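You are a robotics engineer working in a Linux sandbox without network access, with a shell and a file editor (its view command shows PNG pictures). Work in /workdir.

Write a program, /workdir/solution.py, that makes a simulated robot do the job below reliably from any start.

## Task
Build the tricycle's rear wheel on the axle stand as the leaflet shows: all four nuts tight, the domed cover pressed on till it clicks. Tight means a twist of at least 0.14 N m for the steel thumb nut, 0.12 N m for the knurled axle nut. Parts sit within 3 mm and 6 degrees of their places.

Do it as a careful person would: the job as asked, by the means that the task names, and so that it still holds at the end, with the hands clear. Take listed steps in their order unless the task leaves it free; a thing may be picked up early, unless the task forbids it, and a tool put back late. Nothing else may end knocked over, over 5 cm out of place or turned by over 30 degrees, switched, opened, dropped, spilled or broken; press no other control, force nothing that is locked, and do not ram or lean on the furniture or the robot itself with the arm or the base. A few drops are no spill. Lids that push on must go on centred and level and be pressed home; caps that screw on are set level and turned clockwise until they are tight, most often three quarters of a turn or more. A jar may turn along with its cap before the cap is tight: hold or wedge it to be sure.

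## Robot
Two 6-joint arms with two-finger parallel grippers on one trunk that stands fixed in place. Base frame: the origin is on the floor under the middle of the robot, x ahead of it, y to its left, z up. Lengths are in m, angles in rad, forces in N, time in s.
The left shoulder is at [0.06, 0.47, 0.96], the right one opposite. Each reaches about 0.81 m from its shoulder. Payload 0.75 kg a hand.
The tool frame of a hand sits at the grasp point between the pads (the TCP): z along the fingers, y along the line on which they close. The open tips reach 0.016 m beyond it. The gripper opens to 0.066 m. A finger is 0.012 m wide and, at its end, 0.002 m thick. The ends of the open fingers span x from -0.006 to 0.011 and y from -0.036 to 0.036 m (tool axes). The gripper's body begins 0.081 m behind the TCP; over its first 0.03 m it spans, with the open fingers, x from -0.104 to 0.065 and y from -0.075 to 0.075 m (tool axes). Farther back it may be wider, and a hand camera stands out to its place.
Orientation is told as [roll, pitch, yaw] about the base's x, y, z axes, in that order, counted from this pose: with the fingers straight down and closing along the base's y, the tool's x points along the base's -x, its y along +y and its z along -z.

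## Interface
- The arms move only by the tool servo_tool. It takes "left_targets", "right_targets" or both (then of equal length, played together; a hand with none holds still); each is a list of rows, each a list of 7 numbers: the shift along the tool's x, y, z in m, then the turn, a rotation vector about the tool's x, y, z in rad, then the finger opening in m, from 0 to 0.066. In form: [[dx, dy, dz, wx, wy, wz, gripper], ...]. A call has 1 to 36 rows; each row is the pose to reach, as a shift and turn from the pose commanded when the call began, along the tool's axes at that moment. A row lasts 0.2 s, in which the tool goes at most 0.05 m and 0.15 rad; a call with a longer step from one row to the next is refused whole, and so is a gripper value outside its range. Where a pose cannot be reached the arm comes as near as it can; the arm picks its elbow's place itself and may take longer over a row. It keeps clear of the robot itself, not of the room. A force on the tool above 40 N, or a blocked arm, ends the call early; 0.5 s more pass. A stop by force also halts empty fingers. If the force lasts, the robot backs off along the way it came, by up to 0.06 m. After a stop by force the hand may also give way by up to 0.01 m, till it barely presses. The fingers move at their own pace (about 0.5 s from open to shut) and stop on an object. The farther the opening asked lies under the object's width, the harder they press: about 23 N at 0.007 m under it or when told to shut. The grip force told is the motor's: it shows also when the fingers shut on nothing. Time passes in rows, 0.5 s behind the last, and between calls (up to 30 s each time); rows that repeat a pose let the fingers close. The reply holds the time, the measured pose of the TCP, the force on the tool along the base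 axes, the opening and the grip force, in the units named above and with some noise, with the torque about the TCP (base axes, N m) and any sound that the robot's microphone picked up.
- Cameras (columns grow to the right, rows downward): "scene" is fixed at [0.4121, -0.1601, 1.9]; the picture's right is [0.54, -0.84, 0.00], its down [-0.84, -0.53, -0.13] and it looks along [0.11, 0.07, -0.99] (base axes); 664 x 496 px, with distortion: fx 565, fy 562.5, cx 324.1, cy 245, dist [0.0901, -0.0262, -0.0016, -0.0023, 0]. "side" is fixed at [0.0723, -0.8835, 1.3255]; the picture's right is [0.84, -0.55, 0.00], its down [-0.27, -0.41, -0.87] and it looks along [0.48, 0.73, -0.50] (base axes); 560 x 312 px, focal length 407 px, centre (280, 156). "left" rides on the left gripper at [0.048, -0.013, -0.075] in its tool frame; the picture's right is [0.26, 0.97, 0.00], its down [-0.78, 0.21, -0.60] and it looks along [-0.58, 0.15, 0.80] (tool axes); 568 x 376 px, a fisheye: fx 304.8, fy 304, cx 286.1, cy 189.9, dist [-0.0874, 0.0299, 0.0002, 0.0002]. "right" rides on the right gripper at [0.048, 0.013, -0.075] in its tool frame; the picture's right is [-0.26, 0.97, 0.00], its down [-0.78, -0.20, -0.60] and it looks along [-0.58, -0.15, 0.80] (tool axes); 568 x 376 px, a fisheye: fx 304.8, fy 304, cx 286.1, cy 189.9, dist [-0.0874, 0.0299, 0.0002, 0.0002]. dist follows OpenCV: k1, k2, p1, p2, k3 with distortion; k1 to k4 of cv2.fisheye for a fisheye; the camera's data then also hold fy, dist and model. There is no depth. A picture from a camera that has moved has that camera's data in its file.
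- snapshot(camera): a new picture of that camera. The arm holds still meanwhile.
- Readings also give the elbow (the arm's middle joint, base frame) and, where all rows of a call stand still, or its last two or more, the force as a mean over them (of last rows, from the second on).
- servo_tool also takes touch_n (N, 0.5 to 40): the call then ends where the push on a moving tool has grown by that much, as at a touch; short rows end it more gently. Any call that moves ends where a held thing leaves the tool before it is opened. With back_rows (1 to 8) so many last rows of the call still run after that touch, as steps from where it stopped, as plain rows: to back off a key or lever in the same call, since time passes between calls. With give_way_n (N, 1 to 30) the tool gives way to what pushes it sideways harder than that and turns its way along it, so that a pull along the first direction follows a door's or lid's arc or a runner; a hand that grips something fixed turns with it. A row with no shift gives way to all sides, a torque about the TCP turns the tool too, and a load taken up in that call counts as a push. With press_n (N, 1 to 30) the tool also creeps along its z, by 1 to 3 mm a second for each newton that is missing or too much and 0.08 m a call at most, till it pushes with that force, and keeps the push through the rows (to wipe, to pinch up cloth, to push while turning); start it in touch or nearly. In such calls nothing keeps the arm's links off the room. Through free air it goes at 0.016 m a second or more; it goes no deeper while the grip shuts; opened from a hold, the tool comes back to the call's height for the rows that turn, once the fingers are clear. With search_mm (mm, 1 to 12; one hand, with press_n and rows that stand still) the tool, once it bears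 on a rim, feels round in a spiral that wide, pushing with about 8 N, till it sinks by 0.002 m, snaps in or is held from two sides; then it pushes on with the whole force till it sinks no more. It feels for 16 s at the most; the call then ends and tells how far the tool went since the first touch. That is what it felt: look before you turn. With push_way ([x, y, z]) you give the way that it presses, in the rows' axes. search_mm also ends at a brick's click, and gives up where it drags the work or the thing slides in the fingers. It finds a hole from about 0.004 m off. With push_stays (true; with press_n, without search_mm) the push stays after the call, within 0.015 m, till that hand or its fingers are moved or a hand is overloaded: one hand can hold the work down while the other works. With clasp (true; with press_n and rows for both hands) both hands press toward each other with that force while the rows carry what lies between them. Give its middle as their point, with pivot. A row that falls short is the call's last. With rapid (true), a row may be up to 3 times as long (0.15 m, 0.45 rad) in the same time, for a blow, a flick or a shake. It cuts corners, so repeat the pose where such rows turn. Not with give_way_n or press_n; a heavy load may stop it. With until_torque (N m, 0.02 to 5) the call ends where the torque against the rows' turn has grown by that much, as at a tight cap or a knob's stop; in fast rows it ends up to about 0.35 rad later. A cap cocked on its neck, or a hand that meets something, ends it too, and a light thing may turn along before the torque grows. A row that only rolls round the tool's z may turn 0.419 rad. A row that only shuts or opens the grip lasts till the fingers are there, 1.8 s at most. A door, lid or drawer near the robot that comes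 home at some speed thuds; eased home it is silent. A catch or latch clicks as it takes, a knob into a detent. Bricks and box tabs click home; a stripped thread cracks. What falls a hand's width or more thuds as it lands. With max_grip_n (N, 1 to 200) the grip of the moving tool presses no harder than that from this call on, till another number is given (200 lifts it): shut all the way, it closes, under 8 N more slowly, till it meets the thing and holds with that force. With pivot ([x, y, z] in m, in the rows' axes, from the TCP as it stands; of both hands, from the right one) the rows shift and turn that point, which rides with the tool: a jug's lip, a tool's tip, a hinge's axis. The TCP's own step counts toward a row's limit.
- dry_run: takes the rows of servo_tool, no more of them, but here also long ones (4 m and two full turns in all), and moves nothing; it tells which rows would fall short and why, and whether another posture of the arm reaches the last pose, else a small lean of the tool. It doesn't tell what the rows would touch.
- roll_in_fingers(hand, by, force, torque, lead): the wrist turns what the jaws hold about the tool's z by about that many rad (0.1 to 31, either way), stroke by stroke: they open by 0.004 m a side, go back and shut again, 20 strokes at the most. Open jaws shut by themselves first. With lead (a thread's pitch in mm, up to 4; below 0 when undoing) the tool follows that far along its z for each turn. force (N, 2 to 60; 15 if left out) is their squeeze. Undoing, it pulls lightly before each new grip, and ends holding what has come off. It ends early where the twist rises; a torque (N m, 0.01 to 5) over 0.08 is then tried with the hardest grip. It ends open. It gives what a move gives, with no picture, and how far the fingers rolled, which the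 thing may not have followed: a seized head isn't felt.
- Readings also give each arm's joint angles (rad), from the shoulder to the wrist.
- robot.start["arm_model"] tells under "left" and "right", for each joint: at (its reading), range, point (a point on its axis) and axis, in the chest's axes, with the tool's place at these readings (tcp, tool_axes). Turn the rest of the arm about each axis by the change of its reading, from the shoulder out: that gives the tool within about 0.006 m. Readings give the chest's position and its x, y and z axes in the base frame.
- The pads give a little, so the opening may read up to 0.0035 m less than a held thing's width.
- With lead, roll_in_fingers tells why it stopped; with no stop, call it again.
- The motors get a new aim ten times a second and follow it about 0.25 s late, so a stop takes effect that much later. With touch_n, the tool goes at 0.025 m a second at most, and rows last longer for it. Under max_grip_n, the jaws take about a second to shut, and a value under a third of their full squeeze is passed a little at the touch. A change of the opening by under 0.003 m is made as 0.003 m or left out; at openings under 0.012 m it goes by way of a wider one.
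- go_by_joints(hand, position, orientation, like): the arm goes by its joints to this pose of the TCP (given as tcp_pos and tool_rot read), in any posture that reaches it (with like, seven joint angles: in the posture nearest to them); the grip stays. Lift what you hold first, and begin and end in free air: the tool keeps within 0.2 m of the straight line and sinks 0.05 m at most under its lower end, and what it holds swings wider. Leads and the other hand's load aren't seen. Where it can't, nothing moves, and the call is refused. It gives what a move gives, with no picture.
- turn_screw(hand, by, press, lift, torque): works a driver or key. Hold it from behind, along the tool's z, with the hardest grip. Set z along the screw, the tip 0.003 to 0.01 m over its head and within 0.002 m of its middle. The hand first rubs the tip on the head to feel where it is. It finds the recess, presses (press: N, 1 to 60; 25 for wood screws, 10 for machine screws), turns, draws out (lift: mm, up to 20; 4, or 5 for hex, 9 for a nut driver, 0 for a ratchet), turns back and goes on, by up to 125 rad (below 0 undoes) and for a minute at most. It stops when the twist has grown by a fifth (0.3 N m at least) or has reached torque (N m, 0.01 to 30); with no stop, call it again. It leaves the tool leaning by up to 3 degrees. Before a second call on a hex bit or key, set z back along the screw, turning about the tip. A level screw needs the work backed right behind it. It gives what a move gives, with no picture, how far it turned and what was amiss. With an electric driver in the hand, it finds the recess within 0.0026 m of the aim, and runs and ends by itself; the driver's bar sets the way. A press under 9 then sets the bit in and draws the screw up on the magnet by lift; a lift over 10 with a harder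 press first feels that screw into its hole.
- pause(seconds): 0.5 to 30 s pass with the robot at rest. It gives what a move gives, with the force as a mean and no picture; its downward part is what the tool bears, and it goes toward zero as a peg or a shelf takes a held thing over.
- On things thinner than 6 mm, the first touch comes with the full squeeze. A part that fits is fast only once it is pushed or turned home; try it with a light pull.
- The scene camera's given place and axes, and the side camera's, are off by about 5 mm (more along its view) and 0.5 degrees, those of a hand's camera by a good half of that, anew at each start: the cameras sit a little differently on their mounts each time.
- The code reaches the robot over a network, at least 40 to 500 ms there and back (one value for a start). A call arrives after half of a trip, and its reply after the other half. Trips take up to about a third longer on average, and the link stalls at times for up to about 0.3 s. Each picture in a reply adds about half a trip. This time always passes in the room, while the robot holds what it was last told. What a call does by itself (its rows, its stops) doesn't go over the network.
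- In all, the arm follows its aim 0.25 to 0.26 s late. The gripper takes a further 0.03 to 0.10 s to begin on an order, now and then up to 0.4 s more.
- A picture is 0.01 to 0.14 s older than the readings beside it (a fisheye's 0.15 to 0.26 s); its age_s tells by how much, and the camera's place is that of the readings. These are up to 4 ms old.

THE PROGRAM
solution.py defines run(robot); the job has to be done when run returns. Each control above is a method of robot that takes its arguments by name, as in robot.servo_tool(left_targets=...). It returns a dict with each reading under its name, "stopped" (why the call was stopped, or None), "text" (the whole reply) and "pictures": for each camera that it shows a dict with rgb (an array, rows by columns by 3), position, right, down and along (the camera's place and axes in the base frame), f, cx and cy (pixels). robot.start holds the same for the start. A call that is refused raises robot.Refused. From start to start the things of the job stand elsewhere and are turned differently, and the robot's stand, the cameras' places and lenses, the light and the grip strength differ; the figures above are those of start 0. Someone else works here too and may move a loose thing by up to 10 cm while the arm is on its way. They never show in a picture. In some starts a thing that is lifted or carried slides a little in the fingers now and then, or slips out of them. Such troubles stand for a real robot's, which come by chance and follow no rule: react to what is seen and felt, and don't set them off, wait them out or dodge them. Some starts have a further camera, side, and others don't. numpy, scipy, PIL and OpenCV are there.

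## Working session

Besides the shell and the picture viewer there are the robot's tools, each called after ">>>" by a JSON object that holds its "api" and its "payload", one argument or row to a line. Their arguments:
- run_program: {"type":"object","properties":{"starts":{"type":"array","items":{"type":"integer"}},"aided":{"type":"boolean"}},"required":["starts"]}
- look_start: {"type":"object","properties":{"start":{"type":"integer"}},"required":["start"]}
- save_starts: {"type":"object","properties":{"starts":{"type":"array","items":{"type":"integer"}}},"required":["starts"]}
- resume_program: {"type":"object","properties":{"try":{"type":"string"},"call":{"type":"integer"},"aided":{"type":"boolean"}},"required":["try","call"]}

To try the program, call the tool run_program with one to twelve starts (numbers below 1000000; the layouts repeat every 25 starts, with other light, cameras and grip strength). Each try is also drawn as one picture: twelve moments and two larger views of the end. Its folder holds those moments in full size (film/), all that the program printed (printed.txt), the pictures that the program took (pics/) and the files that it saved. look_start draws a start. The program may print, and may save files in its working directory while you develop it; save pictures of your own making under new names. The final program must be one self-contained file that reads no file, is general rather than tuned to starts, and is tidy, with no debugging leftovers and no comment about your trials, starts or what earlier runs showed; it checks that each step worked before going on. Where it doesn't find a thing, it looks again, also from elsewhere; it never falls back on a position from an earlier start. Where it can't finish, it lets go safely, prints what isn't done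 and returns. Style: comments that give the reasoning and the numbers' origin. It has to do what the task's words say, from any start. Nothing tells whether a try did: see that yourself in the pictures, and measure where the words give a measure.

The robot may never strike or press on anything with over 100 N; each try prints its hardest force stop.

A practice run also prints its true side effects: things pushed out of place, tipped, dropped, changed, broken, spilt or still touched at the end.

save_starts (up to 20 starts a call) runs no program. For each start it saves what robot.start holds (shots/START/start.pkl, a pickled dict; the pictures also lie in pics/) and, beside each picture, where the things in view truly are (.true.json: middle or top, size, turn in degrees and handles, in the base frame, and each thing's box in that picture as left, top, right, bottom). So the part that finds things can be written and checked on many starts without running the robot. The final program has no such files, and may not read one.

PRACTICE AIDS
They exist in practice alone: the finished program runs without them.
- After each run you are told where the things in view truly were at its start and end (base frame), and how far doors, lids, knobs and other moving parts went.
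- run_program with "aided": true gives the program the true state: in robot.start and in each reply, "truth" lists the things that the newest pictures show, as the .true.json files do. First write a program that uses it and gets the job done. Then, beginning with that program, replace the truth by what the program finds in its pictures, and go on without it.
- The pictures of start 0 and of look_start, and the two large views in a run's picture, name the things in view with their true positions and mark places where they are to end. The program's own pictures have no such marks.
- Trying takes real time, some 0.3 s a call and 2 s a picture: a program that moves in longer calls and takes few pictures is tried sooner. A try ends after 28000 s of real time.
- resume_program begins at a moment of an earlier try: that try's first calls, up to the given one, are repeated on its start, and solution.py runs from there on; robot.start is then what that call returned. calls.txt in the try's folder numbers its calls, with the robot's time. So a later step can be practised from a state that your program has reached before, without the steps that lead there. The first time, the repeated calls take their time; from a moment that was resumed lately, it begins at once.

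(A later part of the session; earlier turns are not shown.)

```bash
cd /workdir; cat src/f_bench.py
```

```text
# ------------------------------------------------------------- what lies where

WORK_AREA = (0.23, 0.57)    # half sizes, about the board's middle, of where parts are sought


class Bench:
    """The robot's picture of the work place, and the looking that keeps it true."""

    def __init__(self, robot):
        self.robot = robot
        self.left, self.right = self.arms = [Arm(robot, side) for side in ("left", "right")]
        self.board = self.pegs = None
        self.stand = None       # with all that is built round the axle
        self.wheel = None       # what is built off the axle and can spin about it: studs, holes, thumb nuts
        self.loose, self.built = [], []     # the loose parts; the kinds of the built ones
        self.strange = []       # places where something showed that could not be made out

    @property
    def axle(self):
        return self.stand.p

    def other(self, arm):
        return self.left if arm is self.right else self.right

    def on_board(self, p):
        """How far (m) inside the board's edge a place is, and the way out over the nearest edge."""
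        local = (p - self.board.p) @ self.board.R
        inside = np.array([0.16, 0.39]) - np.abs(local[:2])
        i = inside.argmin()
        return inside[i], self.board.R[:, i] * np.sign(local[i])

    def floor(self, p):
        return self.board.p[2] - (BOARD_THICKNESS if self.on_board(p)[0] < 0 else 0)

    def held(self, arm):
        return [arm.held.borne_by(*arm.pose())] if arm.held else []

    def standing(self):
        return [self.stand, self.pegs] + [self.wheel] * ("studded disc" in self.built) + self.loose

    def things(self, but=None):
        return [body for body in self.standing() if body is not but] + self.held(self.left) + self.held(self.right)

    # Room for the hand.

    def clearance(self, p, R, opening, but=None):
        """Least distance from the hand at this pose to the table, the leaflet and the things on it."""
        X = p + hand_points(opening) @ R.T
        local = (X - self.board.p) @ self.board.R
        over_board = (np.abs(local[:, :2]) < (0.163, 0.393)).all(1)
        # The fingertips may come close to the table; their height is planned apart.
        gap = min((local[:, 2] + BOARD_THICKNESS * ~over_board).min() + 6 * MM,
                  (0.185 + 0.2 * local[:, 2] - local[:, 0]).min())      # the leaflet leans back behind the board
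        for body in self.standing():
            if body is not but and norm(body.p - p) < 0.3:
                gap = min(gap, body.shape.distance((X - body.p) @ body.R).min())
        return gap

    def rest(self, arm):
        """Up and back beside the trunk, clear of the other arm's work and the scene camera's view."""
        p = np.array([0.24, 0.33 * np.sign(arm.shoulder[1]), 0.98])
        if norm(arm.pose()[0] - p) > 0.04:
            self.cross_to(arm, p, leaning(0.5 * azimuth_of(p - arm.shoulder), 0), rest=0)

    def cross_to(self, arm, p, R, rest=2):
        """Go to a pose over everything that stands in the way."""
        here, axes = arm.pose()
        for lift in np.arange(0, 0.2, 0.015):
            level = min(here[2], p[2]) + lift
            over = [np.r_[point[:2], max(point[2], level)] for point in (here, p)]
            start, end = arm.solve(over[0], axes), arm.solve(over[1], R)
            if all(self.clear_way(arm, *arm.pose(start + (end - start) * s)) for s in np.linspace(0, 1, 16)[1:-1]):
                break
        path = arm.line(over[0], axes) if over[0][2] > here[2] + 1 * MM else []
        path += arm.arc(start, end)
        path += arm.line(p, R, start=(over[1], R)) if over[1][2] > p[2] + 1 * MM else []
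        arm.follow(path, rest)

    def clear_way(self, arm, p, R):
        """Whether a hand in passing, and what it holds, keeps a safe 15 mm from everything."""
        if self.stand is None:
            return p[2] > 0.9
        if arm.held:
            kind, axes = arm.held.kind, R @ arm.held.R
            angle = np.arange(24) * np.pi / 12
            ring = RADIUS[kind] * np.c_[np.cos(angle), np.sin(angle), 0 * angle]
            X = p + R @ arm.held.p + np.vstack([ring * s for s in (0, 0.25, 0.5, 0.75, 1)]) @ axes.T
            if X[:, 2].min() < self.board.p[2] + 0.012 or any(
                    body.shape.distance((X - body.p) @ body.R).min() < 0.013
                    for body in self.standing()):
                return False
        return p[2] > self.board.p[2] + 0.035 and self.clearance(p, R, arm.width) > 0.015

    # Looking.

    def look(self, arm, *hiders):
        """A picture from the hand, its pose fitted to the board, the stand and the wheel so far."""
        view = arm.snapshot()
        self.place(arm, view, hiders)
        return view

    def place(self, arm, view, hiders=()):
        """Fit the view to the landmarks; if they lie on its edges, the arm learns from that."""
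        cov, hiders = arm.error_cov, list(hiders) + self.held(self.left) + self.held(self.right)
        # The stand is loose on the board, and a hand at work on it may shift it.
        play = 0.7 * MM if norm((arm.pose(view.q)[0] - self.axle)[:2]) < 0.09 else 0.15 * MM
        for lost in (0, 0.3):
            arm.error_cov = cov + np.diag(np.r_[lost * ERROR_SIZES[:12], np.zeros(6)]) ** 2
            prior = arm.expect_view(view)
            trials = [self.fitted(copy.copy(view), hiders, play)]
            if np.trace(view.cov[3:, 3:]) > (0.25 * DEG) ** 2:  # enough to take one edge for its neighbour
                trial = copy.copy(view)
                align_by_wood(trial, self.board, self.standing() + hiders)
                trials.append(self.fitted(trial, hiders, play))
            if play > 0.5 * MM and trials[0].stand.match < 0.6:
                trials.append(self.fitted(copy.copy(view), hiders, play, search=8 * MM))
            best = max(trials, key=evidence)
            if best.seen > 40 and best.match > 0.5:
                view.__dict__.update(best.__dict__, placed=True)
                arm.learn(view, prior)
                self.set_stand(view.stand.p, azimuth_of(view.stand.R[:, 0]), azimuth_of(view.wheel.R[:, 0]))
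                return
        arm.error_cov = cov
        arm.expect_view(view)
        view.prior, view.match, view.seen = None, 0, 0

    def fitted(self, view, hiders, play, search=0):
        """One try at placing a view, along with the stand and the wheel, which spins at a touch."""
        stand, wheel = view.stand, view.wheel = self.stand.copy(), self.wheel.copy()
        if search:
            shifted_to_edges(view, view.edges(), stand, search, 1 * MM, hiders)
            wheel.p = stand.p
        marks = [self.board, self.pegs, expect(stand, (play, play, 0.05 * MM), 0.0005, play / 0.15)]
        if "studded disc" in self.built:
            if norm(view.p - self.axle) < 0.3:
                spun_to_edges(view, wheel, [stand] + hiders, np.arange(-12, 12.1, 1.5) * DEG)
            marks.append(expect(wheel, (0.7 * MM, 0.7 * MM, 0.3 * MM), 0.004, 0.02))
        # Loose parts tie the pictures together where little else shows, but only loosely.
        near = [body for body in self.loose if norm(body.p - view.p) < 0.3 and body.resting]
        marks += [expect(body.copy(), (1 * MM, 1 * MM, 0.3 * MM), 0.003, 0.02) for body in near]
        fit([view], marks, (4, 3, 2, 1.5), [body for body in self.loose if body not in near] + hiders)
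        return view

    def set_stand(self, place, yaw, spin):
        self.stand.p = self.wheel.p = np.r_[place[:2], self.board.p[2]]
        self.stand.R, self.wheel.R = turn(UP * yaw), turn(UP * spin)

    def look_at(self, arm, point, distance, leans=(-0.15, 0.05, 0.25, 0.45, 0.65), turns=(0, 0.3, -0.3, 0.6, -0.6)):
        """Look at a point from `distance` or a little more, as steeply as the arm can."""
        # Just short of the fingertips, the picture is free on both sides.
        sight = unit(np.array([-0.42, 0.0, 0.9]))
        outward = azimuth_of(point - arm.shoulder)
        for far, lean, off in itertools.product((distance, distance + 0.03, distance + 0.06), leans, turns):
            R = leaning(0.7 * outward + off, lean)
            p = point - R @ (arm.mount()[0] + far * sight)
            if arm.slack(p, R) > 0.04 and self.clearance(p, R, WIDE_OPEN) > 0.025:
                self.rest(self.other(arm))
                arm.opening = WIDE_OPEN
                self.cross_to(arm, p, R)
                return self.look(arm)
        return None

    def recognise(self, view, place, kinds, radius=12 * MM):
        """The part of one of these kinds that best explains the edges near a place, or None."""
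        field, guesses = view.edges(), []
        others = [body for body in self.things()
                  if body not in self.loose or norm((body.middle - place)[:2]) > radius + 8 * MM]
        for kind in kinds:
            for body, resting in self.guesses(kind, place):
                odds = 1 if body.tilt < 0.01 else 0.85 if body.tilt < 3 else 0.75    # most parts stand upright
                merit = shifted_to_edges(view, field, body, radius, max(radius / 8, 1.5 * MM), others)
                guesses.append((merit * odds, odds, resting, body))
        best = None
        for merit, odds, resting, body in sorted(guesses, key=lambda guess: -guess[0])[:8]:
            if merit > 0:
                self.refine(body, [view], resting, others, (4, 3, 2, 1.5))
                if body.kind.endswith("disc"):
                    spun_to_edges(view, body, others, np.arange(-60, 60, 1.5) * DEG)
                    self.refine(body, [view], resting, others, (2, 1.5))
                body.merit = (body.all_round - 0.35) * body.seen * odds
                if (body.seen > 15 and body.all_round > 0.45 and colour_fits(view, body)
                        and (best is None or body.merit > best.merit)):
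                    best = body
        return best

    def guesses(self, kind, place):
        """The ways in which a part may lie at a place, each with whether it stands flat."""
        inside, outward = self.on_board(place)
        top, radius, half = self.board.p[2], RADIUS[kind], HEIGHT[kind] / 2
        floors = [z for z, there in ((top, inside > -0.012), (top - BOARD_THICKNESS, inside < 0.012 - radius)) if there]
        poses = [(floor + half, UP, True) for floor in floors]
        if kind == "washer":
            poses.append((top + PEG_SHOULDER + half, UP, True))
        if kind in ("thumb nut", "bush"):
            poses += [(floor + half, -UP, True) for floor in floors]
        if kind in SMALL and radius < 0.015:
            full = np.pi if kind in EITHER_WAY_UP else 2 * np.pi
            # Of two like ends, the top is the one that fell outwards, off the board.
            ways = azimuth_of(outward) + np.arange(-full / 2, full / 2, np.pi / 6)
            poses += [(floor + radius, heading(way), False) for floor in floors for way in ways]
        if -radius - 0.012 < inside < 0.014:    # over half off the board, resting on its edge
            for tilt in (np.arcsin(min(BOARD_THICKNESS / (share * radius), 0.7)) for share in (1, 1.7)):
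                poses.append((top - BOARD_THICKNESS + radius * np.sin(tilt) + half * np.cos(tilt),
                              UP * np.cos(tilt) + outward * np.sin(tilt), False))
        for z, axis, resting in poses:
            yield Body(kind, np.r_[place[:2], z] - axis * half, swing(UP, axis)), resting

    def refine(self, body, views, resting, others, reaches=(3, 2, 1.5), steady=False):
        """Fit a loose part; one that stands flat keeps its height and stays level."""
        spin = 0.1 if body.kind.endswith("disc") else 0.01
        if resting or steady:
            expect(body, (0.01, 0.01, 0.4 * MM if resting else 1 * MM), 0.005, spin)
        else:
            expect(body, (0.01, 0.01, 2 * MM), 0.2)
        fit(views, [body], reaches, others)
        body.resting = resting

    def note(self, body):
        """Enter a part that was seen, unless a clearer sighting speaks against it."""
        rivals = [old for old in self.loose if norm(old.middle - body.middle) < 0.018]
        left = COUNT.get(body.kind, 1) - self.built.count(body.kind)
        alike = sorted((old for old in self.loose if old.kind == body.kind and old not in rivals),
                       key=lambda old: -old.merit)
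        rivals += alike[max(left - 1, 0):]
        if left and all(body.merit > old.merit for old in rivals):
            self.loose = [old for old in self.loose if old not in rivals] + [body]
            self.strange += [old.middle for old in rivals]
        else:
            self.strange.append(body.middle)

    def doubtful(self):
        """The places where something showed that no known part accounts for."""
        self.strange = [place for i, place in enumerate(self.strange)
                        if all(norm((place - other)[:2]) > 0.02 for other in self.strange[:i])
                        and all(norm((place - body.middle)[:2]) > RADIUS[body.kind] + 0.008 for body in self.loose)]
        return self.strange

    def missing(self):
        return 11 - len(self.loose + self.built) - sum(bool(arm.held) for arm in self.arms)

    def nearer_arm(self, place):
        return self.right if norm((place - self.right.shoulder)[:2]) < 0.72 else self.left

    def spot_small(self, view):
        """Note all small parts that a hand's picture shows."""
        plane = Body("board", self.board.p + UP * 0.01, self.board.R)
        for score, place in blobs(view, plane, WORK_AREA):
            around = place + np.array([(0, 0, 0), (1, 0, 0), (-1, 0, 0), (0, 1, 0), (0, -1, 0)]) * 6 * MM
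            if not any(body.shape.blocks((around - body.p) @ body.R, (view.p - body.p) @ body.R).sum() > 3
                       for body in self.things() if body.kind not in SMALL):
                body = self.recognise(view, place, SMALL)
                if body:
                    self.note(body)
                elif score > 0.17:
                    self.strange.append(place)

    def spot_big(self, view, kinds=BIG):
        plane = Body("board", self.board.p + UP * 0.012, self.board.R)
        for group in (("tyre",), ("studded disc", "drilled disc")):
            for _, place in colour_places(view, group[0], plane, WORK_AREA) if set(group) & set(kinds) else ():
                body = norm((place - self.axle)[:2]) > 0.1 and self.recognise(view, place, group)
                if body:
                    self.note(body)

    def survey(self):
        """Look over the whole board with both hands, and from other places while parts are missing."""
        self.strange = []
        for x, shift in ((-0.09, 0), (-0.03, 0.08), (-0.12, -0.08)):
            for arm, stations in ((self.right, (0.03, -0.15, -0.33)), (self.left, (0.16, 0.34))):
                views = [self.look_at(arm, self.board.p + self.board.R @ (x, shift + y, 0), 0.3) for y in stations]
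                for view in filter(None, views):
                    self.place(arm, view)   # again, with what the later pictures have taught
                    if view.placed:
                        self.spot_big(view)
                        self.spot_small(view)
            for place in sorted(self.doubtful(), key=lambda place: -self.on_board(place)[0])[:4]:
                view = self.missing() and self.look_at(self.nearer_arm(place), place, 0.15)
                if view and view.placed:
                    self.spot_small(view)
            if not self.missing():
                return

    def find_board(self, picture):
        """Fit the board and the stand to a fixed camera's picture; they then define the bench's frame."""
        view = View(picture, colour_cast(picture))
        reach = Body("board", (0.55, 0, 0.75))     # the area before the robot, at the height of a table
        _, place, yaw = max(((*best, yaw) for yaw in np.arange(-30, 31, 3) * DEG
                             for best in colour_places(view, "board", reach, (0.55, 0.9), yaw)[:1]),
                            key=lambda found: found[0], default=(0, None, 0))
        if place is None:
            return False
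        fixture = Body("fixture", place, turn(UP * yaw))
        shifted_to_edges(view, view.edges(), fixture, 0.03, 0.003)
        fit([view], [expect(fixture, (0.02, 0.02, 0.005), 0.002, 0.05)], (8, 5, 3, 2, 1.5))
        # The board is level, which the camera's given pose misses by a little.
        fixture.R = turn(UP * azimuth_of(fixture.R[:, 0]))
        fit([expect(view, 0.008, 0.7 * DEG)], [expect(fixture, (0.01, 0.01, 1e-5), 1e-4, 0.05)], (3, 2, 1.5))
        if fixture.all_round < 0.4:
            return False
        self.board, self.pegs, self.stand, self.wheel = (
            Body(kind, place).borne_by(fixture.p, fixture.R)
            for kind, place in (("board", np.zeros(3)), ("pegs", PEG), ("stand", AXLE), ("wheel", AXLE)))
        self.spot_big(view)
        return True


def hand_points(opening):
    """Points all over the fingers and the gripper's body, in the tool frame."""
    blade, root = FINGER
    share = np.linspace(0, 1, 9)[:, None, None]
    finger = np.vstack([(blade[:4] * (1 - share) + blade[[4, 6, 5, 7]] * share).reshape(-1, 3), root])
    finger = finger + ACROSS * opening / 2
    return np.vstack([finger, finger * (1, -1, 1), PALM])
```

```bash
cd /workdir; cat src/g_handle.py; cat src/c_shapes.py
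```

```text
# -------------------------------------------------------- taking and passing parts

PINCH = np.array([3.5, 0, 11]) * MM     # in the tool frame: where the toed-in fingertips press
TIP_CORNERS = FINGER[0][:2]
# For each part, in mm: the width that the fingers meet, the best height to pinch it at, and the
# height of what lies under the fingertips there (on the board, on the part or on the wheel).
GRIPS = {kind: np.array(sizes) * MM for kind, sizes in {
    "collar": (21.4, 7, 0), "studded disc": (21.6, 26, 12), "tyre": (19.3, 14, 8),
    "drilled disc": (32.2, 10, 2.7), "thumb nut": (19.8, 15.5, 0), "bush": (26, 15, 10), "washer": (39.2, 3, 0),
    "axle nut": (21, 9, 2), "cover": (38, 10, 2.5)}.items()}
TYRE_WALL = 76.3 * MM       # radius of the middle of the tyre's wall
PLAY = 14 * MM              # the fingers come down this much wider than the part
SPARE = 10 * MM             # and let go of it by this much, where there is less room
CROSSING = 107 * MM         # height over the board at which a part clears the axle
HOVER = 32 * MM             # height over a grasp from which the hand looks and comes down
SPINS = np.arange(0, 360, 10) * DEG
SLANTS = np.arange(0, 51, 5) * DEG      # far from the shoulder, the fingers have to lean outwards


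def grasp(kind, spin, slant, side=1):
    """A part as it sits in the hand, taken with the fingers at `slant` to its axis.

    The tyre is too wide for the hand and is taken by its wall, on the hand's left or right `side`.
    """
    _, height, ledge = GRIPS[kind]
    R = leaning(spin, slant)
    p = -R @ PINCH + (side * TYRE_WALL * R[:, 1] if kind == "tyre" else 0)
    p[2] += max(height, ledge + 0.8 * MM - ((TIP_CORNERS - PINCH) @ R[2]).min())
    return Body(kind, -p @ R, R.T)


def hand_for(held, p, R):
    """The hand's pose that puts what it holds at the pose p, R."""
    R = R @ held.R.T
    return p - R @ held.p, R


def pinched(held):
    """The point on a held part's axis that lies between the fingertips, in the tool frame."""
    return held.p + held.axis * GRIPS[held.kind][1]


def lowest_point(body):
    """Height of the lowest point of a part, however it is turned."""
    _, _, _, outer, z0, z1 = body.shape.tubes.T
    return body.p[2] + (np.minimum(z0 * body.axis[2], z1 * body.axis[2]) - outer * np.sin(body.tilt)).min()


def lowest_tip(p, R, opening):
    return p[2] + (TIP_CORNERS @ R[2]).min() - abs(R[2, 1]) * opening / 2


class Handler(Bench):
    """Finds parts, picks them up, and passes or turns them until the right hand holds them well."""

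    def ease(self, arm, p, R, opening, but=None, rise=HOVER, stretch=False):
        """Up to 1: how well a hand reaches a pose from above and has room there; 0 or less: not at all."""
        reach = (min(arm.slack(p, R, stretch), arm.slack(p + UP * rise, R, stretch)) - 0.015) / 0.3
        if reach <= 0:
            return 0.0
        room = (self.clearance(p, R, opening, but) - 1 * MM) / (4.5 * MM)
        return min(reach, room, 1) * (0.6 + 0.2 * np.cos(arm.solve(p, R)[[3, 5]]).sum())

    def best_seat(self, held, seats):
        """Of the seats (poses in the wheel's frame), the easiest for this hold: (ease, seat)."""
        def ease(seat):
            part = seat.borne_by(self.wheel.p + UP * 2 * MM, self.wheel.R)      # it may slide the last 2 mm
            return self.ease(self.right, *hand_for(held, part.p, part.R), GRIPS[held.kind][0] + SPARE,
                             rise=CROSSING - seat.p[2])

        return max(((ease(seat), seat) for seat in seats), key=lambda way: way[0])

    def grasps(self, arm, part, slants, stretch=False):
        """The grasps that this arm can take on a part where it lies: (ease, slant, the part in the hand)."""
        opening = GRIPS[part.kind][0] + PLAY
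        for slant, spin, side in itertools.product(slants, SPINS, (1, -1) if part.kind == "tyre" else (1,)):
            held = grasp(part.kind, spin, slant, side)
            p, R = hand_for(held, part.p, part.R)
            if R[2, 2] > -0.53 or abs(R[2, 1]) > 0.3:       # from above, and closing about level
                continue
            floor = max(self.floor(p + R @ (PINCH + ACROSS * s * opening / 2)) for s in (1, -1))
            short = max(floor + 0.5 * MM - lowest_tip(p, R, opening), 0)
            if short < 3 * MM:
                held.p = held.p - UP * short @ R
                ease = self.ease(arm, p + UP * short, R, opening, part, stretch=stretch)
                if ease > 0:
                    yield ease * (1 - 2 * abs(R[2, 1])) * (1 - short / (6 * MM)), slant, held

    def locate(self, kind):
        """The part of this kind, freshly seen from close by; if it was moved, it is sought again."""
        for _ in range(5):
            parts = [body for body in self.loose if body.kind == kind]
            if not parts:
                self.survey()
                continue
            part = max(parts, key=lambda body: body.merit)
            arm = self.nearer_arm(part.p)
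            self.loose.remove(part)
            for distance in (0.12 + RADIUS[kind], 0.25):
                self.loose.append(part)
                view = self.look_at(arm, part.middle, distance)
                self.loose.remove(part)
                if view is None:
                    continue
                found = self.recognise(view, part.middle, SMALL if kind in SMALL else (kind,))
                if found:
                    self.note(found)
                else:
                    self.spot_big(view)
                    self.spot_small(view)
                if found and found.kind == kind and found in self.loose:
                    found.views = [view]
                    return found
                if any(body.kind == kind for body in self.loose) and kind != "thumb nut":
                    break
        raise Trouble(f"the {kind} is nowhere to be seen")

    def close_on(self, arm, kind):
        arm.grip(0)
        if arm.width < GRIPS[kind][0] - 6 * MM:
            raise Mishap(f"the fingers missed the {kind}")

    def let_go(self, arm, kind, rise=HOVER):
        """Take the strain off the arm first, or it would spring and drag things as the fingers open."""
        arm.push(0)
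        arm.held = None
        arm.grip(GRIPS[kind][0] + SPARE)
        arm.rise(rise, rest=2)

    def pick(self, arm, part, held, giver=None):
        """Take a part with this grasp, from where it lies or from the other hand."""
        p, R = hand_for(held, part.p, part.R)
        if not giver:
            self.rest(self.other(arm))
        arm.opening = GRIPS[part.kind][0] + PLAY
        self.cross_to(arm, p + UP * HOVER, R)
        view, seen = self.look(arm), part.copy()
        others = self.standing() if giver else self.things(part)
        self.refine(seen, [view], part.resting, others, (6, 4, 3, 2, 1.5))
        if seen.match < 0.4 or norm(seen.p - part.p) > 5 * MM:
            raise Mishap(f"the {part.kind} is not where it was seen")
        self.refine(seen, [view] + part.views, False, others, (2, 1.5), steady=part.resting)
        p = p + seen.middle - part.middle
        arm.settle(p + UP * 12 * MM, R, 1.5 * MM, 3, 0.012)
        arm.settle(p, R, np.array([1, 1, 0.6]) * MM, 3, 0.005)
        self.close_on(arm, part.kind)
        arm.held = held = seen.within(*arm.pose())
        if part.kind != "tyre":     # the fingers centre it
            held.p = held.p - ACROSS * pinched(held)[1]
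        if giver:
            self.let_go(giver, part.kind, 0.05)
            self.rest(giver)
        else:
            self.loose = [body for body in self.loose if body is not part]
            arm.rise(HOVER, rest=2)
        self.check_hold(arm)

    def check_hold(self, arm):
        """Look, and measure how the part sits in the hand, where it may have slid or swung."""
        view, held = self.look(arm), arm.held
        if arm.width < GRIPS[held.kind][0] - 6 * MM:
            raise Mishap(f"the {held.kind} slipped out")
        p, R = arm.hand_in(view)
        body, best = expect(held.borne_by(p, R), 1.5 * MM, 0.1, 0.03), -np.inf
        x, z = np.mgrid[-7:7.1:0.7, -7:7.1:1.0].reshape(2, -1) * MM
        shifts = np.c_[x, 0 * x, z] @ R.T
        for pivot in (0, -0.1, 0.1, -0.2, 0.2):
            trial = held.within(PINCH, np.eye(3)).borne_by(p + R @ PINCH, R @ turn(ACROSS * pivot))
            local, _, normal, _ = visible_edges(view, trial, self.standing(), 5)
            if len(local):
                uv = view.project(trial.p + local @ trial.R.T + shifts[:, None])
                score = edge_agreement(view, view.edges(), uv, normal) - 5 * np.hypot(x, z) - 0.2 * abs(pivot)
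                if score.max() > best:
                    best, body.p, body.R = score.max(), trial.p + shifts[score.argmax()], trial.R
        fit([view], [body], (3, 2, 1.5), self.standing())
        if body.match > 0.4:
            arm.held = body.within(p, R)
        return body

    def free_spots(self, kind):
        """Places on the board that both hands reach and nothing lies near, the best first."""
        x, y = np.mgrid[-0.12:0.121:0.02, -0.36:0.361:0.02].reshape(2, -1)
        X = self.board.p + np.c_[x, y, 0 * x] @ self.board.R.T
        room = np.min([body.shape.distance((X + UP * 0.008 - body.p) @ body.R)
                       for body in self.standing()]
                      + [np.linalg.norm(X - place, axis=1) - 0.015 for place in self.doubtful()], 0) - RADIUS[kind]
        far = np.linalg.norm((X - self.right.shoulder)[:, :2], axis=1)
        return X, np.minimum(room / 0.045, 1) - np.abs(far - 0.62) / 0.2 - 9 * (room < 0.012) - 9 * (far > 0.7)

    def way_down(self, arm, held):
        """The best way to stand a held part on a free spot, as upright as the hand allows: merit, pose."""
        opening = GRIPS[held.kind][0] + PLAY
        spots, merit = self.free_spots(held.kind)
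        merit -= np.maximum(np.linalg.norm((spots - arm.shoulder)[:, :2], axis=1) - 0.62, 0) / 0.1
        best = (-np.inf, None, None)
        upright = -rotvec(swing(FINGERS_DOWN @ held.axis, UP))[1]
        for lean in np.clip(upright + np.array([0, 8, -8]) * DEG, -31 * DEG, 50 * DEG):
            for i, azimuth in itertools.product(np.argsort(-merit)[:10], SPINS[::2]):
                R = leaning(azimuth, lean)
                body = Body(held.kind, R @ held.p, R @ held.R)
                if merit[i] + 1 - 2 * body.tilt > best[0]:
                    p = spots[i] - body.middle * (1, 1, 0) - UP * min(lowest_point(body), lowest_tip(np.zeros(3), R, 0))
                    ease = self.ease(arm, p, R, opening)
                    if ease > 0 and merit[i] + ease - 2 * body.tilt > best[0]:
                        best = (merit[i] + ease - 2 * body.tilt, p, R)
        return best

    def set_down(self, arm):
        merit, p, R = self.way_down(arm, arm.held)
        if merit < -5:
            raise Trouble(f"there is no place to put the {arm.held.kind} down")
        self.cross_to(arm, p + UP * 20 * MM, R)
        self.check_hold(arm)
        body = arm.held.borne_by(p, R)
        p = p + UP * (self.board.p[2] - min(lowest_point(body), lowest_tip(p, R, 0)))
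        arm.move(p + UP * 5 * MM, R, 0.008, rest=2)
        arm.move(p - UP * 1 * MM, R, 0.004, rest=2, free=False)
        if arm.pose()[0][2] > p[2] + 4 * MM:
            self.strange.append(body.middle)
            raise Mishap(f"something is in the way of the {body.kind}")
        self.loose += self.held(arm)
        self.let_go(arm, body.kind)

    def hand_over(self, seats):
        """The tyre is too big for any free spot, so it goes from the left hand to the right in the air."""
        left, right = self.arms
        centre, apart = np.array([0.47, 0, self.board.p[2] + 0.13]), 38 * DEG
        self.rest(right)
        for _ in range(2):      # the second time with its sag in the fingers known
            self.cross_to(left, *hand_for(left.held, centre, turn(UP * (-apart - bearing(left.held.R.T)))))
            self.check_hold(left)
        tyre, = self.held(left)
        ways = [grasp("tyre", apart - azimuth_of(tyre.R[:, 0]), slant, -1) for slant in SLANTS[4:]]
        held = max(ways, key=lambda held: min(self.ease(right, *hand_for(held, tyre.p, tyre.R), 0),
                                              self.best_seat(held, seats)[0]))
        self.pick(right, tyre, held, left)

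    def choose_grasp(self, part, seats):
        """The arm and its grasp: one that also serves on a seat, else one to stand the part better."""
        seat_ease, ways = {}, []
        for ease, slant, held in self.grasps(self.right, part, SLANTS):
            # Only the drilled disc's spin in the hand matters on the seat, and the tyre's side.
            key = (slant, held.p[1] > 0.03, bearing(held.R.T) if part.kind == "drilled disc" else 0)
            if key not in seat_ease:
                seat_ease[key] = self.best_seat(held, seats)[0]
            if seat_ease[key] > 0:
                ways.append((min(ease, seat_ease[key]) + 0.2 * ease - 0.3 * slant, self.right, held))
        for stretch in (False, True):
            ways = ways or list(self.first_grasps(part, stretch))
        if not ways:
            raise Trouble(f"neither hand can get at the {part.kind}")
        return max(ways, key=lambda way: way[0])[1:]

    def first_grasps(self, part, stretch):
        """Grasps on a part that is out of the right hand's easy reach, or lies askew: (merit, arm, hold)."""
        for arm in self.arms:
            best, slants = {}, np.arange(-170, 181, 10) * DEG
            if stretch:     # so far out, few slants serve
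                slants = np.arange(-180, 180, 2.5) * DEG
            for ease, slant, held in self.grasps(arm, part, slants, stretch):
                if part.kind == "tyre" and arm is self.left and held.p[1] < 0 and slant > 15 * DEG:
                    yield 9 + ease - abs(slant - 30 * DEG), arm, held       # this way it can be handed over
                best[slant] = max(best.get(slant, (0, None)), (ease, held), key=lambda way: way[0])
            for ease, held in best.values():
                yield ease * (1 + 3 * stretch) + self.way_down(arm, held)[0], arm, held

    def take(self, kind, seats):
        """Get a part into the right hand, held so that it can go on one of the seats; gives that seat."""
        for _ in range(10):
            if self.left.held and kind == "tyre" and self.left.held.p[1] < 0:
                self.hand_over(seats)
            elif self.left.held:
                self.set_down(self.left)
            elif self.right.held:
                ease, seat = self.best_seat(self.right.held, seats)
                if ease > 0:
                    return seat
                self.set_down(self.right)
            else:
                part = self.locate(kind)
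                arm, held = self.choose_grasp(part, seats)
                self.pick(arm, part, held)
        raise Trouble(f"no grasp on the {kind} serves to put it on")


# ------------------------------------------------------------------- the parts
# Sizes in mm, measured from close pictures of the parts. Each frame has its origin in the middle
# of the part's underside and z along its axis, the way up that the leaflet shows.

def rim(middle, x, y, z):
    corners = [(middle + x, y, z), (middle - x, y, z), (middle - x, -y, z), (middle + x, -y, z)]
    return list(zip(corners, corners[1:] + corners[:1]))


def sleeve(bore, radius, height, chamfer):
    low, high = chamfer, height - chamfer
    return Shape(tubes=[(0, 0, bore, radius, low, high)], walls=[(0, 0, radius, low, high)],
                 rings=[(0, 0, r, z) for r in (bore, radius) for z in (low, high)])


def stand(x):
    return dict(boxes=[((x - 49.6, -64.8, 0), (x + 49.6, 64.8, 14.6))],
                lines=rim(x, 49.6, 64.8, 14.6) + rim(x, 50, 65, 0),
                tubes=[(x, 0, 0, 13.1, 14, 23.4), (x, 0, 0, 4.8, 22, 81), (x, 0, 0, 2.9, 80, 92.8)],
                rings=[(x, 0, 13.1, 22.6), (x, 0, 2.9, 92.8)], walls=[(x, 0, 4.8, 24, 80), (x, 0, 3.9, 83, 91)])


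STUD_CIRCLE = 44.1 * MM
STUDS = [STUD_CIRCLE / MM * heading(a * DEG)[:2] for a in (0, 120, 240)]
# In the board's frame: the place of the axle, and that of the bare one of the board's two pegs.
AXLE, PEG = np.array([(40, 0, 0), (-110, 290, 0)]) * MM
BOARD = dict(boxes=[((-159.6, -390, -8.5), (159.6, 390, 0))], lines=rim(0, 159.6, 390, 0) + rim(0, 160, 390, -8.5))
SHAPES = {
    "board": Shape(**BOARD),
    "stand": Shape(**stand(0)),
    "fixture": Shape(**{name: BOARD.get(name, []) + rows for name, rows in stand(AXLE[0] / MM).items()}),
    "pegs": Shape(tubes=[(0, 0, 0, 4.2, 0, 13), (0, -60, 0, 4.2, 0, 13)], rings=[(0, 0, 4.2, 13)],
                  walls=[(0, 0, 4.2, 0, 13)]),
    "collar": sleeve(4.9, 10.7, 12, 0.6),
    "studded disc": Shape(
        tubes=[(0, 0, 5, 73.1, 0, 1.3), (0, 0, 5, 65.6, 0, 12), (0, 0, 7, 10.8, 12, 31.4)]
        + [(*s, 0, 1.7, 12, 27.8) for s in STUDS],
        rings=[(0, 0, 73.1, 1.3), (0, 0, 65.6, 12), (0, 0, 10.8, 31.4), (0, 0, 7, 31.4)],
        walls=[(0, 0, 10.8, 13, 31)] + [(*s, 1.8, 13, 27) for s in STUDS]),
    "tyre": Shape(tubes=[(0, 0, 67, 77, 0.9, 20.8), (0, 0, 67, 84, 7, 14)],
                  rings=[(0, 0, 66.6, 20.8), (0, 0, 67, 0.9)],
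                  bends=[(79.2, 14.1, 6.7, 1), (79.2, 7, 6.7, -1)]),
    "drilled disc": Shape(
        tubes=[(0, 0, 63.1, 73.2, 12, 13.5), (0, 0, 63.1, 65.6, 0, 12), (0, 0, 11.3, 65.6, 0, 2.7),
               (0, 0, 11.3, 16.1, 0, 15.7)],
        rings=[(0, 0, 73.2, 13.2), (0, 0, 63.1, 13.5), (0, 0, 16.1, 15.7), (0, 0, 11.3, 15.7)]
        + [(*s, 3.3, 2.7) for s in STUDS]),
    "thumb nut": Shape(
        tubes=[(0, 0, 2.3, 9.9, 11, 18), (0, 0, 2.3, 9.3, 9.2, 20), (0, 0, 2.3, 7, 0, 9.2)],
        rings=[(0, 0, 9.3, 20), (0, 0, 2.3, 20), (0, 0, 9.3, 9.2), (0, 0, 7, 0), (0, 0, 2.3, 0)],
        walls=[(0, 0, 9.9, 11, 18), (0, 0, 7, 0, 9.2)]),
    "bush": Shape(tubes=[(0, 0, 4.9, 13, 10, 18), (0, 0, 4.9, 6.8, 0, 10)],
                  rings=[(0, 0, 13, 18), (0, 0, 4.9, 18), (0, 0, 13, 10), (0, 0, 6.8, 0), (0, 0, 4.9, 0)],
                  walls=[(0, 0, 13, 10, 18), (0, 0, 6.8, 0, 10)]),
    "washer": sleeve(5.55, 19.6, 5.1, 0),
    "axle nut": sleeve(3.7, 10.4, 12, 0.1),
    "cover": Shape(tubes=[(0, 0, 0, 19, 0, 13.8), (0, 0, 0, 14, 13, 19)], walls=[(0, 0, 19, 0, 13.8)],
                   rings=[(0, 0, 19, 0), (0, 0, 19, 13.8)], bends=[(10.4, 12.9, 8.2, 1)]),
    # A finger's three clearest edges, in the tool frame, from the face that grips.
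    **{f"finger {s}": Shape(lines=[((7.5, 0, 16.3), (-1, 0, 16.3)),
                                   ((-1.8, 0.25 * s, 14), (-19.5, 5.15 * s, -35)),
                                   ((9, 3.25 * s, 14), (17, 19.7 * s, -25))]) for s in (1, -1)},
}
RADIUS = {"collar": 10.7, "studded disc": 73.1, "tyre": 86, "drilled disc": 73.2, "thumb nut": 10,
          "bush": 13, "washer": 19.6, "axle nut": 10.6, "cover": 19}
HEIGHT = {"collar": 12, "studded disc": 32, "tyre": 21.5, "drilled disc": 16, "thumb nut": 20,
          "bush": 18, "washer": 5, "axle nut": 12, "cover": 21}
RADIUS, HEIGHT = ({kind: size * MM for kind, size in table.items()} for table in (RADIUS, HEIGHT))
BOARD_THICKNESS = 8.5 * MM
PEG_SHOULDER = 8 * MM       # the washer waits on a peg, this far above the board

# The corners of one finger's two convex pieces, blade and root: tool x, y from the gripping face, z.
FINGER = [np.array(piece) * MM for piece in (
    [(8.5, 0, 16.3), (-1, 0, 16.3), (8.5, 2.3, 16.3), (-1, 2.3, 16.3),
     (19.8, 5.4, -38.6), (19.8, 25.4, -38.6), (-20.8, 5.4, -38.6), (-16, 22, -38.6)],
    [(x, y, z) for x, z in ((20, -38.6), (25, -42), (27.5, -50), (25, -58), (19, -62), (19, -80), (-24, -80),
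                            (-24, -46), (-20.8, -38.6)) for y in (5.4 - 0.105 * (z + 38.6), 29)])]
# The gripper's body: its rail, the camera's side and the block opposite (spans from the data sheet).
PALM = np.array([(x, y, z) for z in (-81, -111) for x, half in ((-104, 30), (-65, 30), (-25, 75), (25, 75), (65, 30))
                 for y in np.linspace(-half, half, 7)]
                + [(x, y, -70) for x in (40, 58) for y in (-26, -13, 0, 13, 26)]) * MM
```

```bash
cd /workdir; cat src/b_fit.py
```

```text
# ------------------------------------------------------- pictures and edge fits

class View:
    """One picture with its lens and the present estimate of the camera's pose."""

    def __init__(self, picture, cast=1.0):
        self.rgb = (np.asarray(picture["rgb"]) / cast).astype(np.float32)
        self.smooth = cv2.GaussianBlur(self.rgb, (0, 0), 0.6)
        self.height, self.width = self.rgb.shape[:2]
        self.focal = np.array([picture["f"], picture.get("fy", picture["f"])], float)
        self.centre = np.array([picture["cx"], picture["cy"]], float) - 0.5
        self.dist = np.array(picture.get("dist", np.zeros(5)), float)
        self.fisheye = picture.get("model") == "fisheye"
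        axes = np.array([picture["right"], picture["down"], picture["along"]], float).T
        self.R = Rotation.from_matrix(axes).as_matrix()
        self.p = np.array(picture["position"], float)
        self.hidden = np.zeros((self.height, self.width), bool)   # pixels that show the robot
        if self.fisheye:
            # The lens's image circle ends near the corners; beyond it all is black.
            v, u = np.mgrid[:self.height, :self.width]
            self.hidden = np.hypot(u - self.centre[0], v - self.centre[1]) > 0.98 * self.focal[0]
        self.prior = self.field = None

    def edges(self):
        if self.field is None:
            self.field = edge_map(self, 1.0)
        return self.field

    def project(self, X):
        x, y, z = np.moveaxis((X - self.p) @ self.R, -1, 0)
        k = self.dist
        if self.fisheye:
            r = np.hypot(x, y) + 1e-12
            a = np.arctan2(r, z)
            s = a * a
            gain = a * (1 + s * (k[0] + s * (k[1] + s * (k[2] + s * k[3])))) / r
            return np.stack([x * gain, y * gain], -1) * self.focal + self.centre
        z = np.maximum(z, 1e-3)
        x, y = x / z, y / z
        s = np.minimum(x * x + y * y, 1.5)
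        gain = 1 + s * (k[0] + s * (k[1] + s * k[4]))
        return np.stack([x * gain + 2 * k[2] * x * y + k[3] * (s + 2 * x * x),
                         y * gain + k[2] * (s + 2 * y * y) + 2 * k[3] * x * y], -1) * self.focal + self.centre

    def rays(self, uv):
        """Unit directions, in the world, of the pixels uv."""
        K = np.array([[self.focal[0], 0, self.centre[0]], [0, self.focal[1], self.centre[1]], [0, 0, 1]])
        undistort = cv2.fisheye.undistortPoints if self.fisheye else cv2.undistortPoints
        xy = undistort(np.asarray(uv, float).reshape(-1, 1, 2), K, self.dist).reshape(-1, 2)
        return unit(np.c_[xy, np.ones(len(xy))]) @ self.R.T

    def on_plane(self, uv, z):
        d = self.rays(uv)
        return self.p + d * ((z - self.p[2]) / d[:, 2])[:, None]

    def shows(self, uv, border=3):
        u, v = np.rint(uv[..., 0]).astype(int), np.rint(uv[..., 1]).astype(int)
        inside = (u >= border) & (u < self.width - border) & (v >= border) & (v < self.height - border)
        return inside & ~self.hidden[np.clip(v, 0, self.height - 1), np.clip(u, 0, self.width - 1)]

    def sample(self, uv, image=None):
        image = self.smooth if image is None else image
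        flat = uv.reshape(-1, 2).astype(np.float32)
        grid = np.resize(flat, (len(flat) // 1024 + 1, 1024, 2))
        out = cv2.remap(image, grid, None, cv2.INTER_LINEAR, borderMode=cv2.BORDER_REPLICATE)
        return out.reshape((-1,) + image.shape[2:])[:len(flat)].reshape(uv.shape[:-1] + image.shape[2:])


def colour_cast(picture):
    """The tint that a camera gives to grey. The table is the bluest of the large, lit surfaces."""
    rgb = cv2.resize(np.asarray(picture["rgb"]), (64, 48), interpolation=cv2.INTER_AREA).reshape(-1, 3) + 1.0
    rgb = rgb[(rgb.min(1) > 60) & (rgb.max(1) < 235)]
    warmth = rgb[:, 0] / rgb[:, 2]
    low, high = np.percentile(warmth, (8, 25))
    grey = np.median(rgb[(warmth >= low) & (warmth <= high)], 0)
    return grey / grey.mean()


class Shape:
    """A part's form in its own frame (mm in, m stored): solids that hide, and edges that show.

    tubes: (x, y, inner radius, outer radius, bottom, top); boxes: (low corner, high corner);
    rings: (x, y, radius, height), round edges; walls: (x, y, radius, bottom, top), cylinders whose
    two outlines show; lines: (from, to), straight edges; bends: (radius of the fillet's middle,
    its height, fillet radius, +1 above or -1 below), rounded outer shoulders.
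    """

    def __init__(self, tubes=(), boxes=(), rings=(), walls=(), lines=(), bends=()):
        self.tubes = np.array(tubes, float).reshape(-1, 6) * MM
        self.boxes = np.array(boxes, float).reshape(-1, 2, 3) * MM
        self.rings = np.array(rings, float).reshape(-1, 4) * MM
        self.walls = np.array(walls, float).reshape(-1, 5) * MM
        self.lines = np.array(lines, float).reshape(-1, 2, 3) * MM
        self.bends = np.array(bends, float).reshape(-1, 4) * MM

    def joined(self, other, place, central, names=("tubes", "rings", "walls")):
        """This shape with what of another one, upright at `place`, is centred on the z axis, or is not."""
        x, y, z = place
        shifts = {"tubes": (x, y, 0, 0, z, z), "rings": (x, y, 0, z), "walls": (x, y, 0, z, z)}
        both = copy.copy(self)
        for name in names:
            rows = getattr(other, name) + shifts[name]
            rows = rows[(np.hypot(rows[:, 0], rows[:, 1]) < 1 * MM) == central]
            setattr(both, name, np.vstack([getattr(self, name), rows]))
        return both

    def outline(self, eye, step):
        """Edge points seen from `eye`, `step` radians apart: places, tangents, the edge's number."""
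        points, tangents = [], []

        def straight(a, b):
            n = int(np.clip(norm(b - a) / (step * norm((a + b) / 2 - eye)), 2, 120))
            points.append(a + np.outer((np.arange(n) + 0.5) / n, b - a))
            tangents.append(np.tile(unit(b - a), (n, 1)))

        def spokes(centre, r):
            n = int(np.clip(2 * np.pi * r / (step * norm(centre - eye)), 10, 200))
            a = np.arange(n) * 2 * np.pi / n
            return np.c_[np.cos(a), np.sin(a), 0 * a]

        for x, y, r, z in self.rings:
            out = spokes(np.array([x, y, z]), r)
            points.append((x, y, z) + r * out)
            tangents.append(cross(UP, out))
        for x, y, r, z0, z1 in self.walls:
            to_eye = eye[:2] - (x, y)
            half = np.arccos(min(r / (norm(to_eye) + 1e-9), 1.0))
            for side in (1, -1):
                foot = np.array([x, y, 0]) + r * heading(azimuth_of(to_eye) + side * half)
                straight(*(foot + UP * z for z in (z0, z1)[::side]))
        for a, b in self.lines:
            straight(a, b)
        for r, z, fillet, side in self.bends:
            out = spokes(UP * z, r + fillet)
            sight = eye - (r * out + UP * z)
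            facing = unit(np.outer((sight * out).sum(1), -UP) + sight[:, 2:] * out) * np.sign(sight[:, 2:])
            keep = facing[:, 2] * side >= 0     # where the fillet's surface turns away from the eye
            points.append((r * out + UP * z + fillet * facing)[keep])
            tangents.append(cross(facing, unit(sight))[keep])
        number = np.concatenate([np.full(len(p), i) for i, p in enumerate(points)])
        return np.vstack(points), np.vstack(tangents), number

    def blocks(self, X, eye, slack=0.15 * MM):
        """Which sight lines from the points X to `eye` pass through a solid."""
        d = eye - X
        d[np.abs(d) < 1e-9] = 1e-9
        hit = np.zeros(len(X), bool)
        if len(self.tubes):
            x, y, inner, outer, z0, z1 = (c[:, None] for c in self.tubes.T)
            ox, oy = X[:, 0] - x, X[:, 1] - y
            a, b, c = d[:, 0] ** 2 + d[:, 1] ** 2, ox * d[:, 0] + oy * d[:, 1], ox * ox + oy * oy
            root = np.sqrt(np.maximum(b * b - a * (c - (outer - slack) ** 2), 0))
            ta, tb = (z0 + slack - X[:, 2]) / d[:, 2], (z1 - slack - X[:, 2]) / d[:, 2]
            t0 = np.maximum(np.maximum(np.minimum(ta, tb), (-b - root) / a), 0)
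            t1 = np.minimum(np.minimum(np.maximum(ta, tb), (-b + root) / a), 1)
            widest = np.maximum(a * t0 * t0 + 2 * b * t0 + c, a * t1 * t1 + 2 * b * t1 + c)
            hit |= ((t1 > t0) & (widest > (inner + slack) ** 2)).any(0)
        for low, high in self.boxes:
            ta, tb = (low + slack - X) / d, (high - slack - X) / d
            hit |= np.minimum(np.maximum(ta, tb).min(1), 1) > np.maximum(np.minimum(ta, tb).max(1), 0)
        return hit

    def distance(self, X):
        """From the points X to the nearest solid; 0 inside."""
        gaps = [np.linalg.norm(np.maximum(np.maximum(low - X, X - high), 0), axis=1) for low, high in self.boxes]
        for x, y, inner, outer, z0, z1 in self.tubes:
            r = np.hypot(X[:, 0] - x, X[:, 1] - y)
            gaps.append(np.hypot(r - np.clip(r, inner, outer), X[:, 2] - np.clip(X[:, 2], z0, z1)))
        return np.min(gaps, 0)


class Body:
    """A shape at a pose. `prior` (set by `expect`) frees it in a fit."""

    def __init__(self, kind, p, R=None):
        self.kind, self.shape = kind, SHAPES.get(kind) or Shape()
        self.p = np.array(p, float)
        self.R = np.eye(3) if R is None else np.array(R)
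        self.prior, self.resting, self.merit = None, False, 0.0
        self.views = []     # the pictures that last showed it from close by

    def copy(self):
        return copy.copy(self)

    def within(self, p, R):
        """This body as seen from the frame at p, R."""
        return Body(self.kind, (self.p - p) @ R, R.T @ self.R)

    def borne_by(self, p, R):
        """Where this body is when the frame that it is given in is at p, R."""
        return Body(self.kind, p + R @ self.p, R @ self.R)

    @property
    def middle(self):
        return self.p + self.axis * HEIGHT[self.kind] / 2

    @property
    def axis(self):
        return self.R[:, 2]

    @property
    def tilt(self):
        return float(np.arccos(np.clip(self.R[2, 2], -1, 1)))


def expect(thing, shift, tilt, spin=None, axes=np.eye(3)):
    """Free a body or view in the next fit, with these deviations about its present pose."""
    sigma = np.r_[np.broadcast_to(shift, 3), tilt, tilt, tilt if spin is None else spin]
    frame = np.kron(np.eye(2), axes)
    thing.prior = (thing.p.copy(), thing.R.copy(), frame @ np.diag(sigma ** -2.0) @ frame.T)
    return thing


def visible_edges(view, body, others=(), spacing=3.0):
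    """The body's edge points that the view shows: own-frame places, pixels, pixel normals, numbers."""
    local, tangent, number = body.shape.outline((view.p - body.p) @ body.R, spacing / view.focal[0])
    X = body.p + local @ body.R.T
    uv = view.project(X)
    keep = np.flatnonzero(view.shows(uv) & ((X - view.p) @ view.R[:, 2] > 0.01))
    for other in [body] + [o for o in others if o is not body]:
        keep = keep[~other.shape.blocks((X[keep] - other.p) @ other.R, (view.p - other.p) @ other.R)]
    along = unit(view.project(X[keep] + 1e-4 * tangent[keep] @ body.R.T) - uv[keep])
    return local[keep], uv[keep], along[:, ::-1] * (1, -1), number[keep]


def find_edges(view, uv, normal, reach):
    """Along each normal, the offset (px) of the best colour edge within `reach`, and its strength."""
    s = np.arange(-reach - 1.5, reach + 1.51, 0.5)
    line = uv[:, None] + s[None, :, None] * normal[:, None]
    along = (normal[:, ::-1] * (1, -1))[:, None]
    colour = sum(view.sample(line + k * along) for k in (-1.2, 0, 1.2)) / 3
    step = np.linalg.norm(colour[:, 4:] - colour[:, :-4], axis=2) / 2
    # Dark parts have weak edges in absolute terms, so steps count relative to the brightness.
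    step /= np.sqrt(colour[:, 2:-2].mean(2) / 100 + 0.25)
    s, middle = s[3:-3], step[:, 1:-1]
    peak = (middle >= step[:, :-2]) & (middle > step[:, 2:]) & view.shows(line[:, 3:-3], 1)
    merit = np.where(peak, middle / (middle + EDGE_STEP), 0) * np.exp(-0.5 * (s / (0.8 * reach)) ** 2)
    i, row = merit.argmax(1), np.arange(len(uv))
    a, b, c = step[row, i], step[row, i + 1], step[row, i + 2]
    offset = s[i] + 0.25 * np.clip((a - c) / np.minimum(a - 2 * b + c, -1e-6), -1, 1)
    return offset, np.where(merit[row, i] > 0, b * b / (b * b + EDGE_STEP ** 2), 0)


EDGE_STEP = 7.0     # colour change per pixel that counts as half an edge; grain gives about 2
EDGE_SIGMA = 0.8    # px; neighbours err together, so more than the scatter of about 0.3 px


def fit(views, bodies, reaches=(5, 3, 2, 1.5), hiders=()):
    """Move the freed views and bodies until the bodies' edges lie on those of the pictures.

    Each gets `match` (share of the visible outline that lies on an edge), `all_round` (the same
    for the edges of the worst direction) and `seen` (how many points that is of). Each freed thing
    gets `cov`, its 6 x 6 covariance (shift, turn).
    """
    free = [t for t in list(views) + list(bodies) if t.prior is not None]
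    slot = {id(t): slice(6 * i, 6 * i + 6) for i, t in enumerate(free)}
    for reach in reaches:
        groups = []
        for view in views:
            for body in bodies:
                local, uv, normal, _ = visible_edges(view, body, list(bodies) + list(hiders))
                if len(uv):
                    offset, strength = find_edges(view, uv, normal, reach)
                    groups.append((view, body, local, uv + normal * offset[:, None], normal, strength))
        for _ in range(3):
            H, g = np.zeros((6 * len(free),) * 2), np.zeros(6 * len(free))
            for t in free:
                p, R, information = t.prior
                H[slot[id(t)], slot[id(t)]] = information
                g[slot[id(t)]] = information @ np.r_[p - t.p, rotvec(R @ t.R.T)]
            for t in list(views) + list(bodies):
                t.tally = np.zeros((2, 2, 2))
            for view, body, local, target, normal, strength in groups:
                X = body.p + local @ body.R.T
                uv = view.project(X + 1e-5 * np.vstack([np.zeros(3), np.eye(3)])[:, None])
                miss = ((target - uv[0]) * normal).sum(1)
                grad = ((uv[1:] - uv[0]) * normal).sum(2).T / 1e-5
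                J = np.zeros((len(X), len(g)))
                for t, sign in ((body, 1), (view, -1)):
                    if t.prior is not None:
                        J[:, slot[id(t)]] = sign * np.c_[grad, cross(X - t.p, grad)]
                    t.tally += [normal.T * (strength / (1 + (miss / 0.9) ** 4)) @ normal, normal.T @ normal]
                weight = strength / (1 + (miss / (0.3 * reach)) ** 2) ** 2 / EDGE_SIGMA ** 2
                H += J.T @ (J * weight[:, None])
                g += J.T @ (weight * miss)
            if not free:
                break
            change = np.linalg.solve(H, g)
            for t in free:
                t.p = t.p + change[slot[id(t)]][:3]
                t.R = turn(change[slot[id(t)]][3:]) @ t.R
    for t in list(views) + list(bodies):
        found, drawn = t.tally
        t.seen = round(np.trace(drawn))
        t.match = np.trace(found) / max(t.seen, 1)
        t.all_round = np.linalg.eigvals(np.linalg.solve(drawn + np.eye(2), found)).real.min()
    covariance = np.linalg.inv(H)
    for t in free:
        t.cov, t.prior = covariance[slot[id(t)], slot[id(t)]], None


def edge_map(view, blur):
    """Per pixel, how much of an edge is there and which way it runs (as a doubled angle)."""
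    gx, gy = (cv2.Sobel(view.smooth, cv2.CV_32F, *order, scale=1 / 8) for order in ((1, 0), (0, 1)))
    xx, yy, xy = (gx * gx).sum(2), (gy * gy).sum(2), (gx * gy).sum(2)
    total = xx + yy + EDGE_STEP ** 2 * (view.smooth.mean(2) / 100 + 0.25)
    field = np.dstack([xx - yy, 2 * xy]) / total[..., None]
    field[view.hidden] = 0
    return cv2.GaussianBlur(field, (0, 0), blur)


def edge_agreement(view, field, uv, normal):
    """For each of many guesses (first axis of uv): how well the edges there run as the model's."""
    doubled = np.stack([normal[..., 0] ** 2 - normal[..., 1] ** 2, 2 * normal[..., 0] * normal[..., 1]], -1)
    return ((view.sample(uv, field) * doubled).sum(-1) * view.shows(uv, 1)).mean(-1)
```

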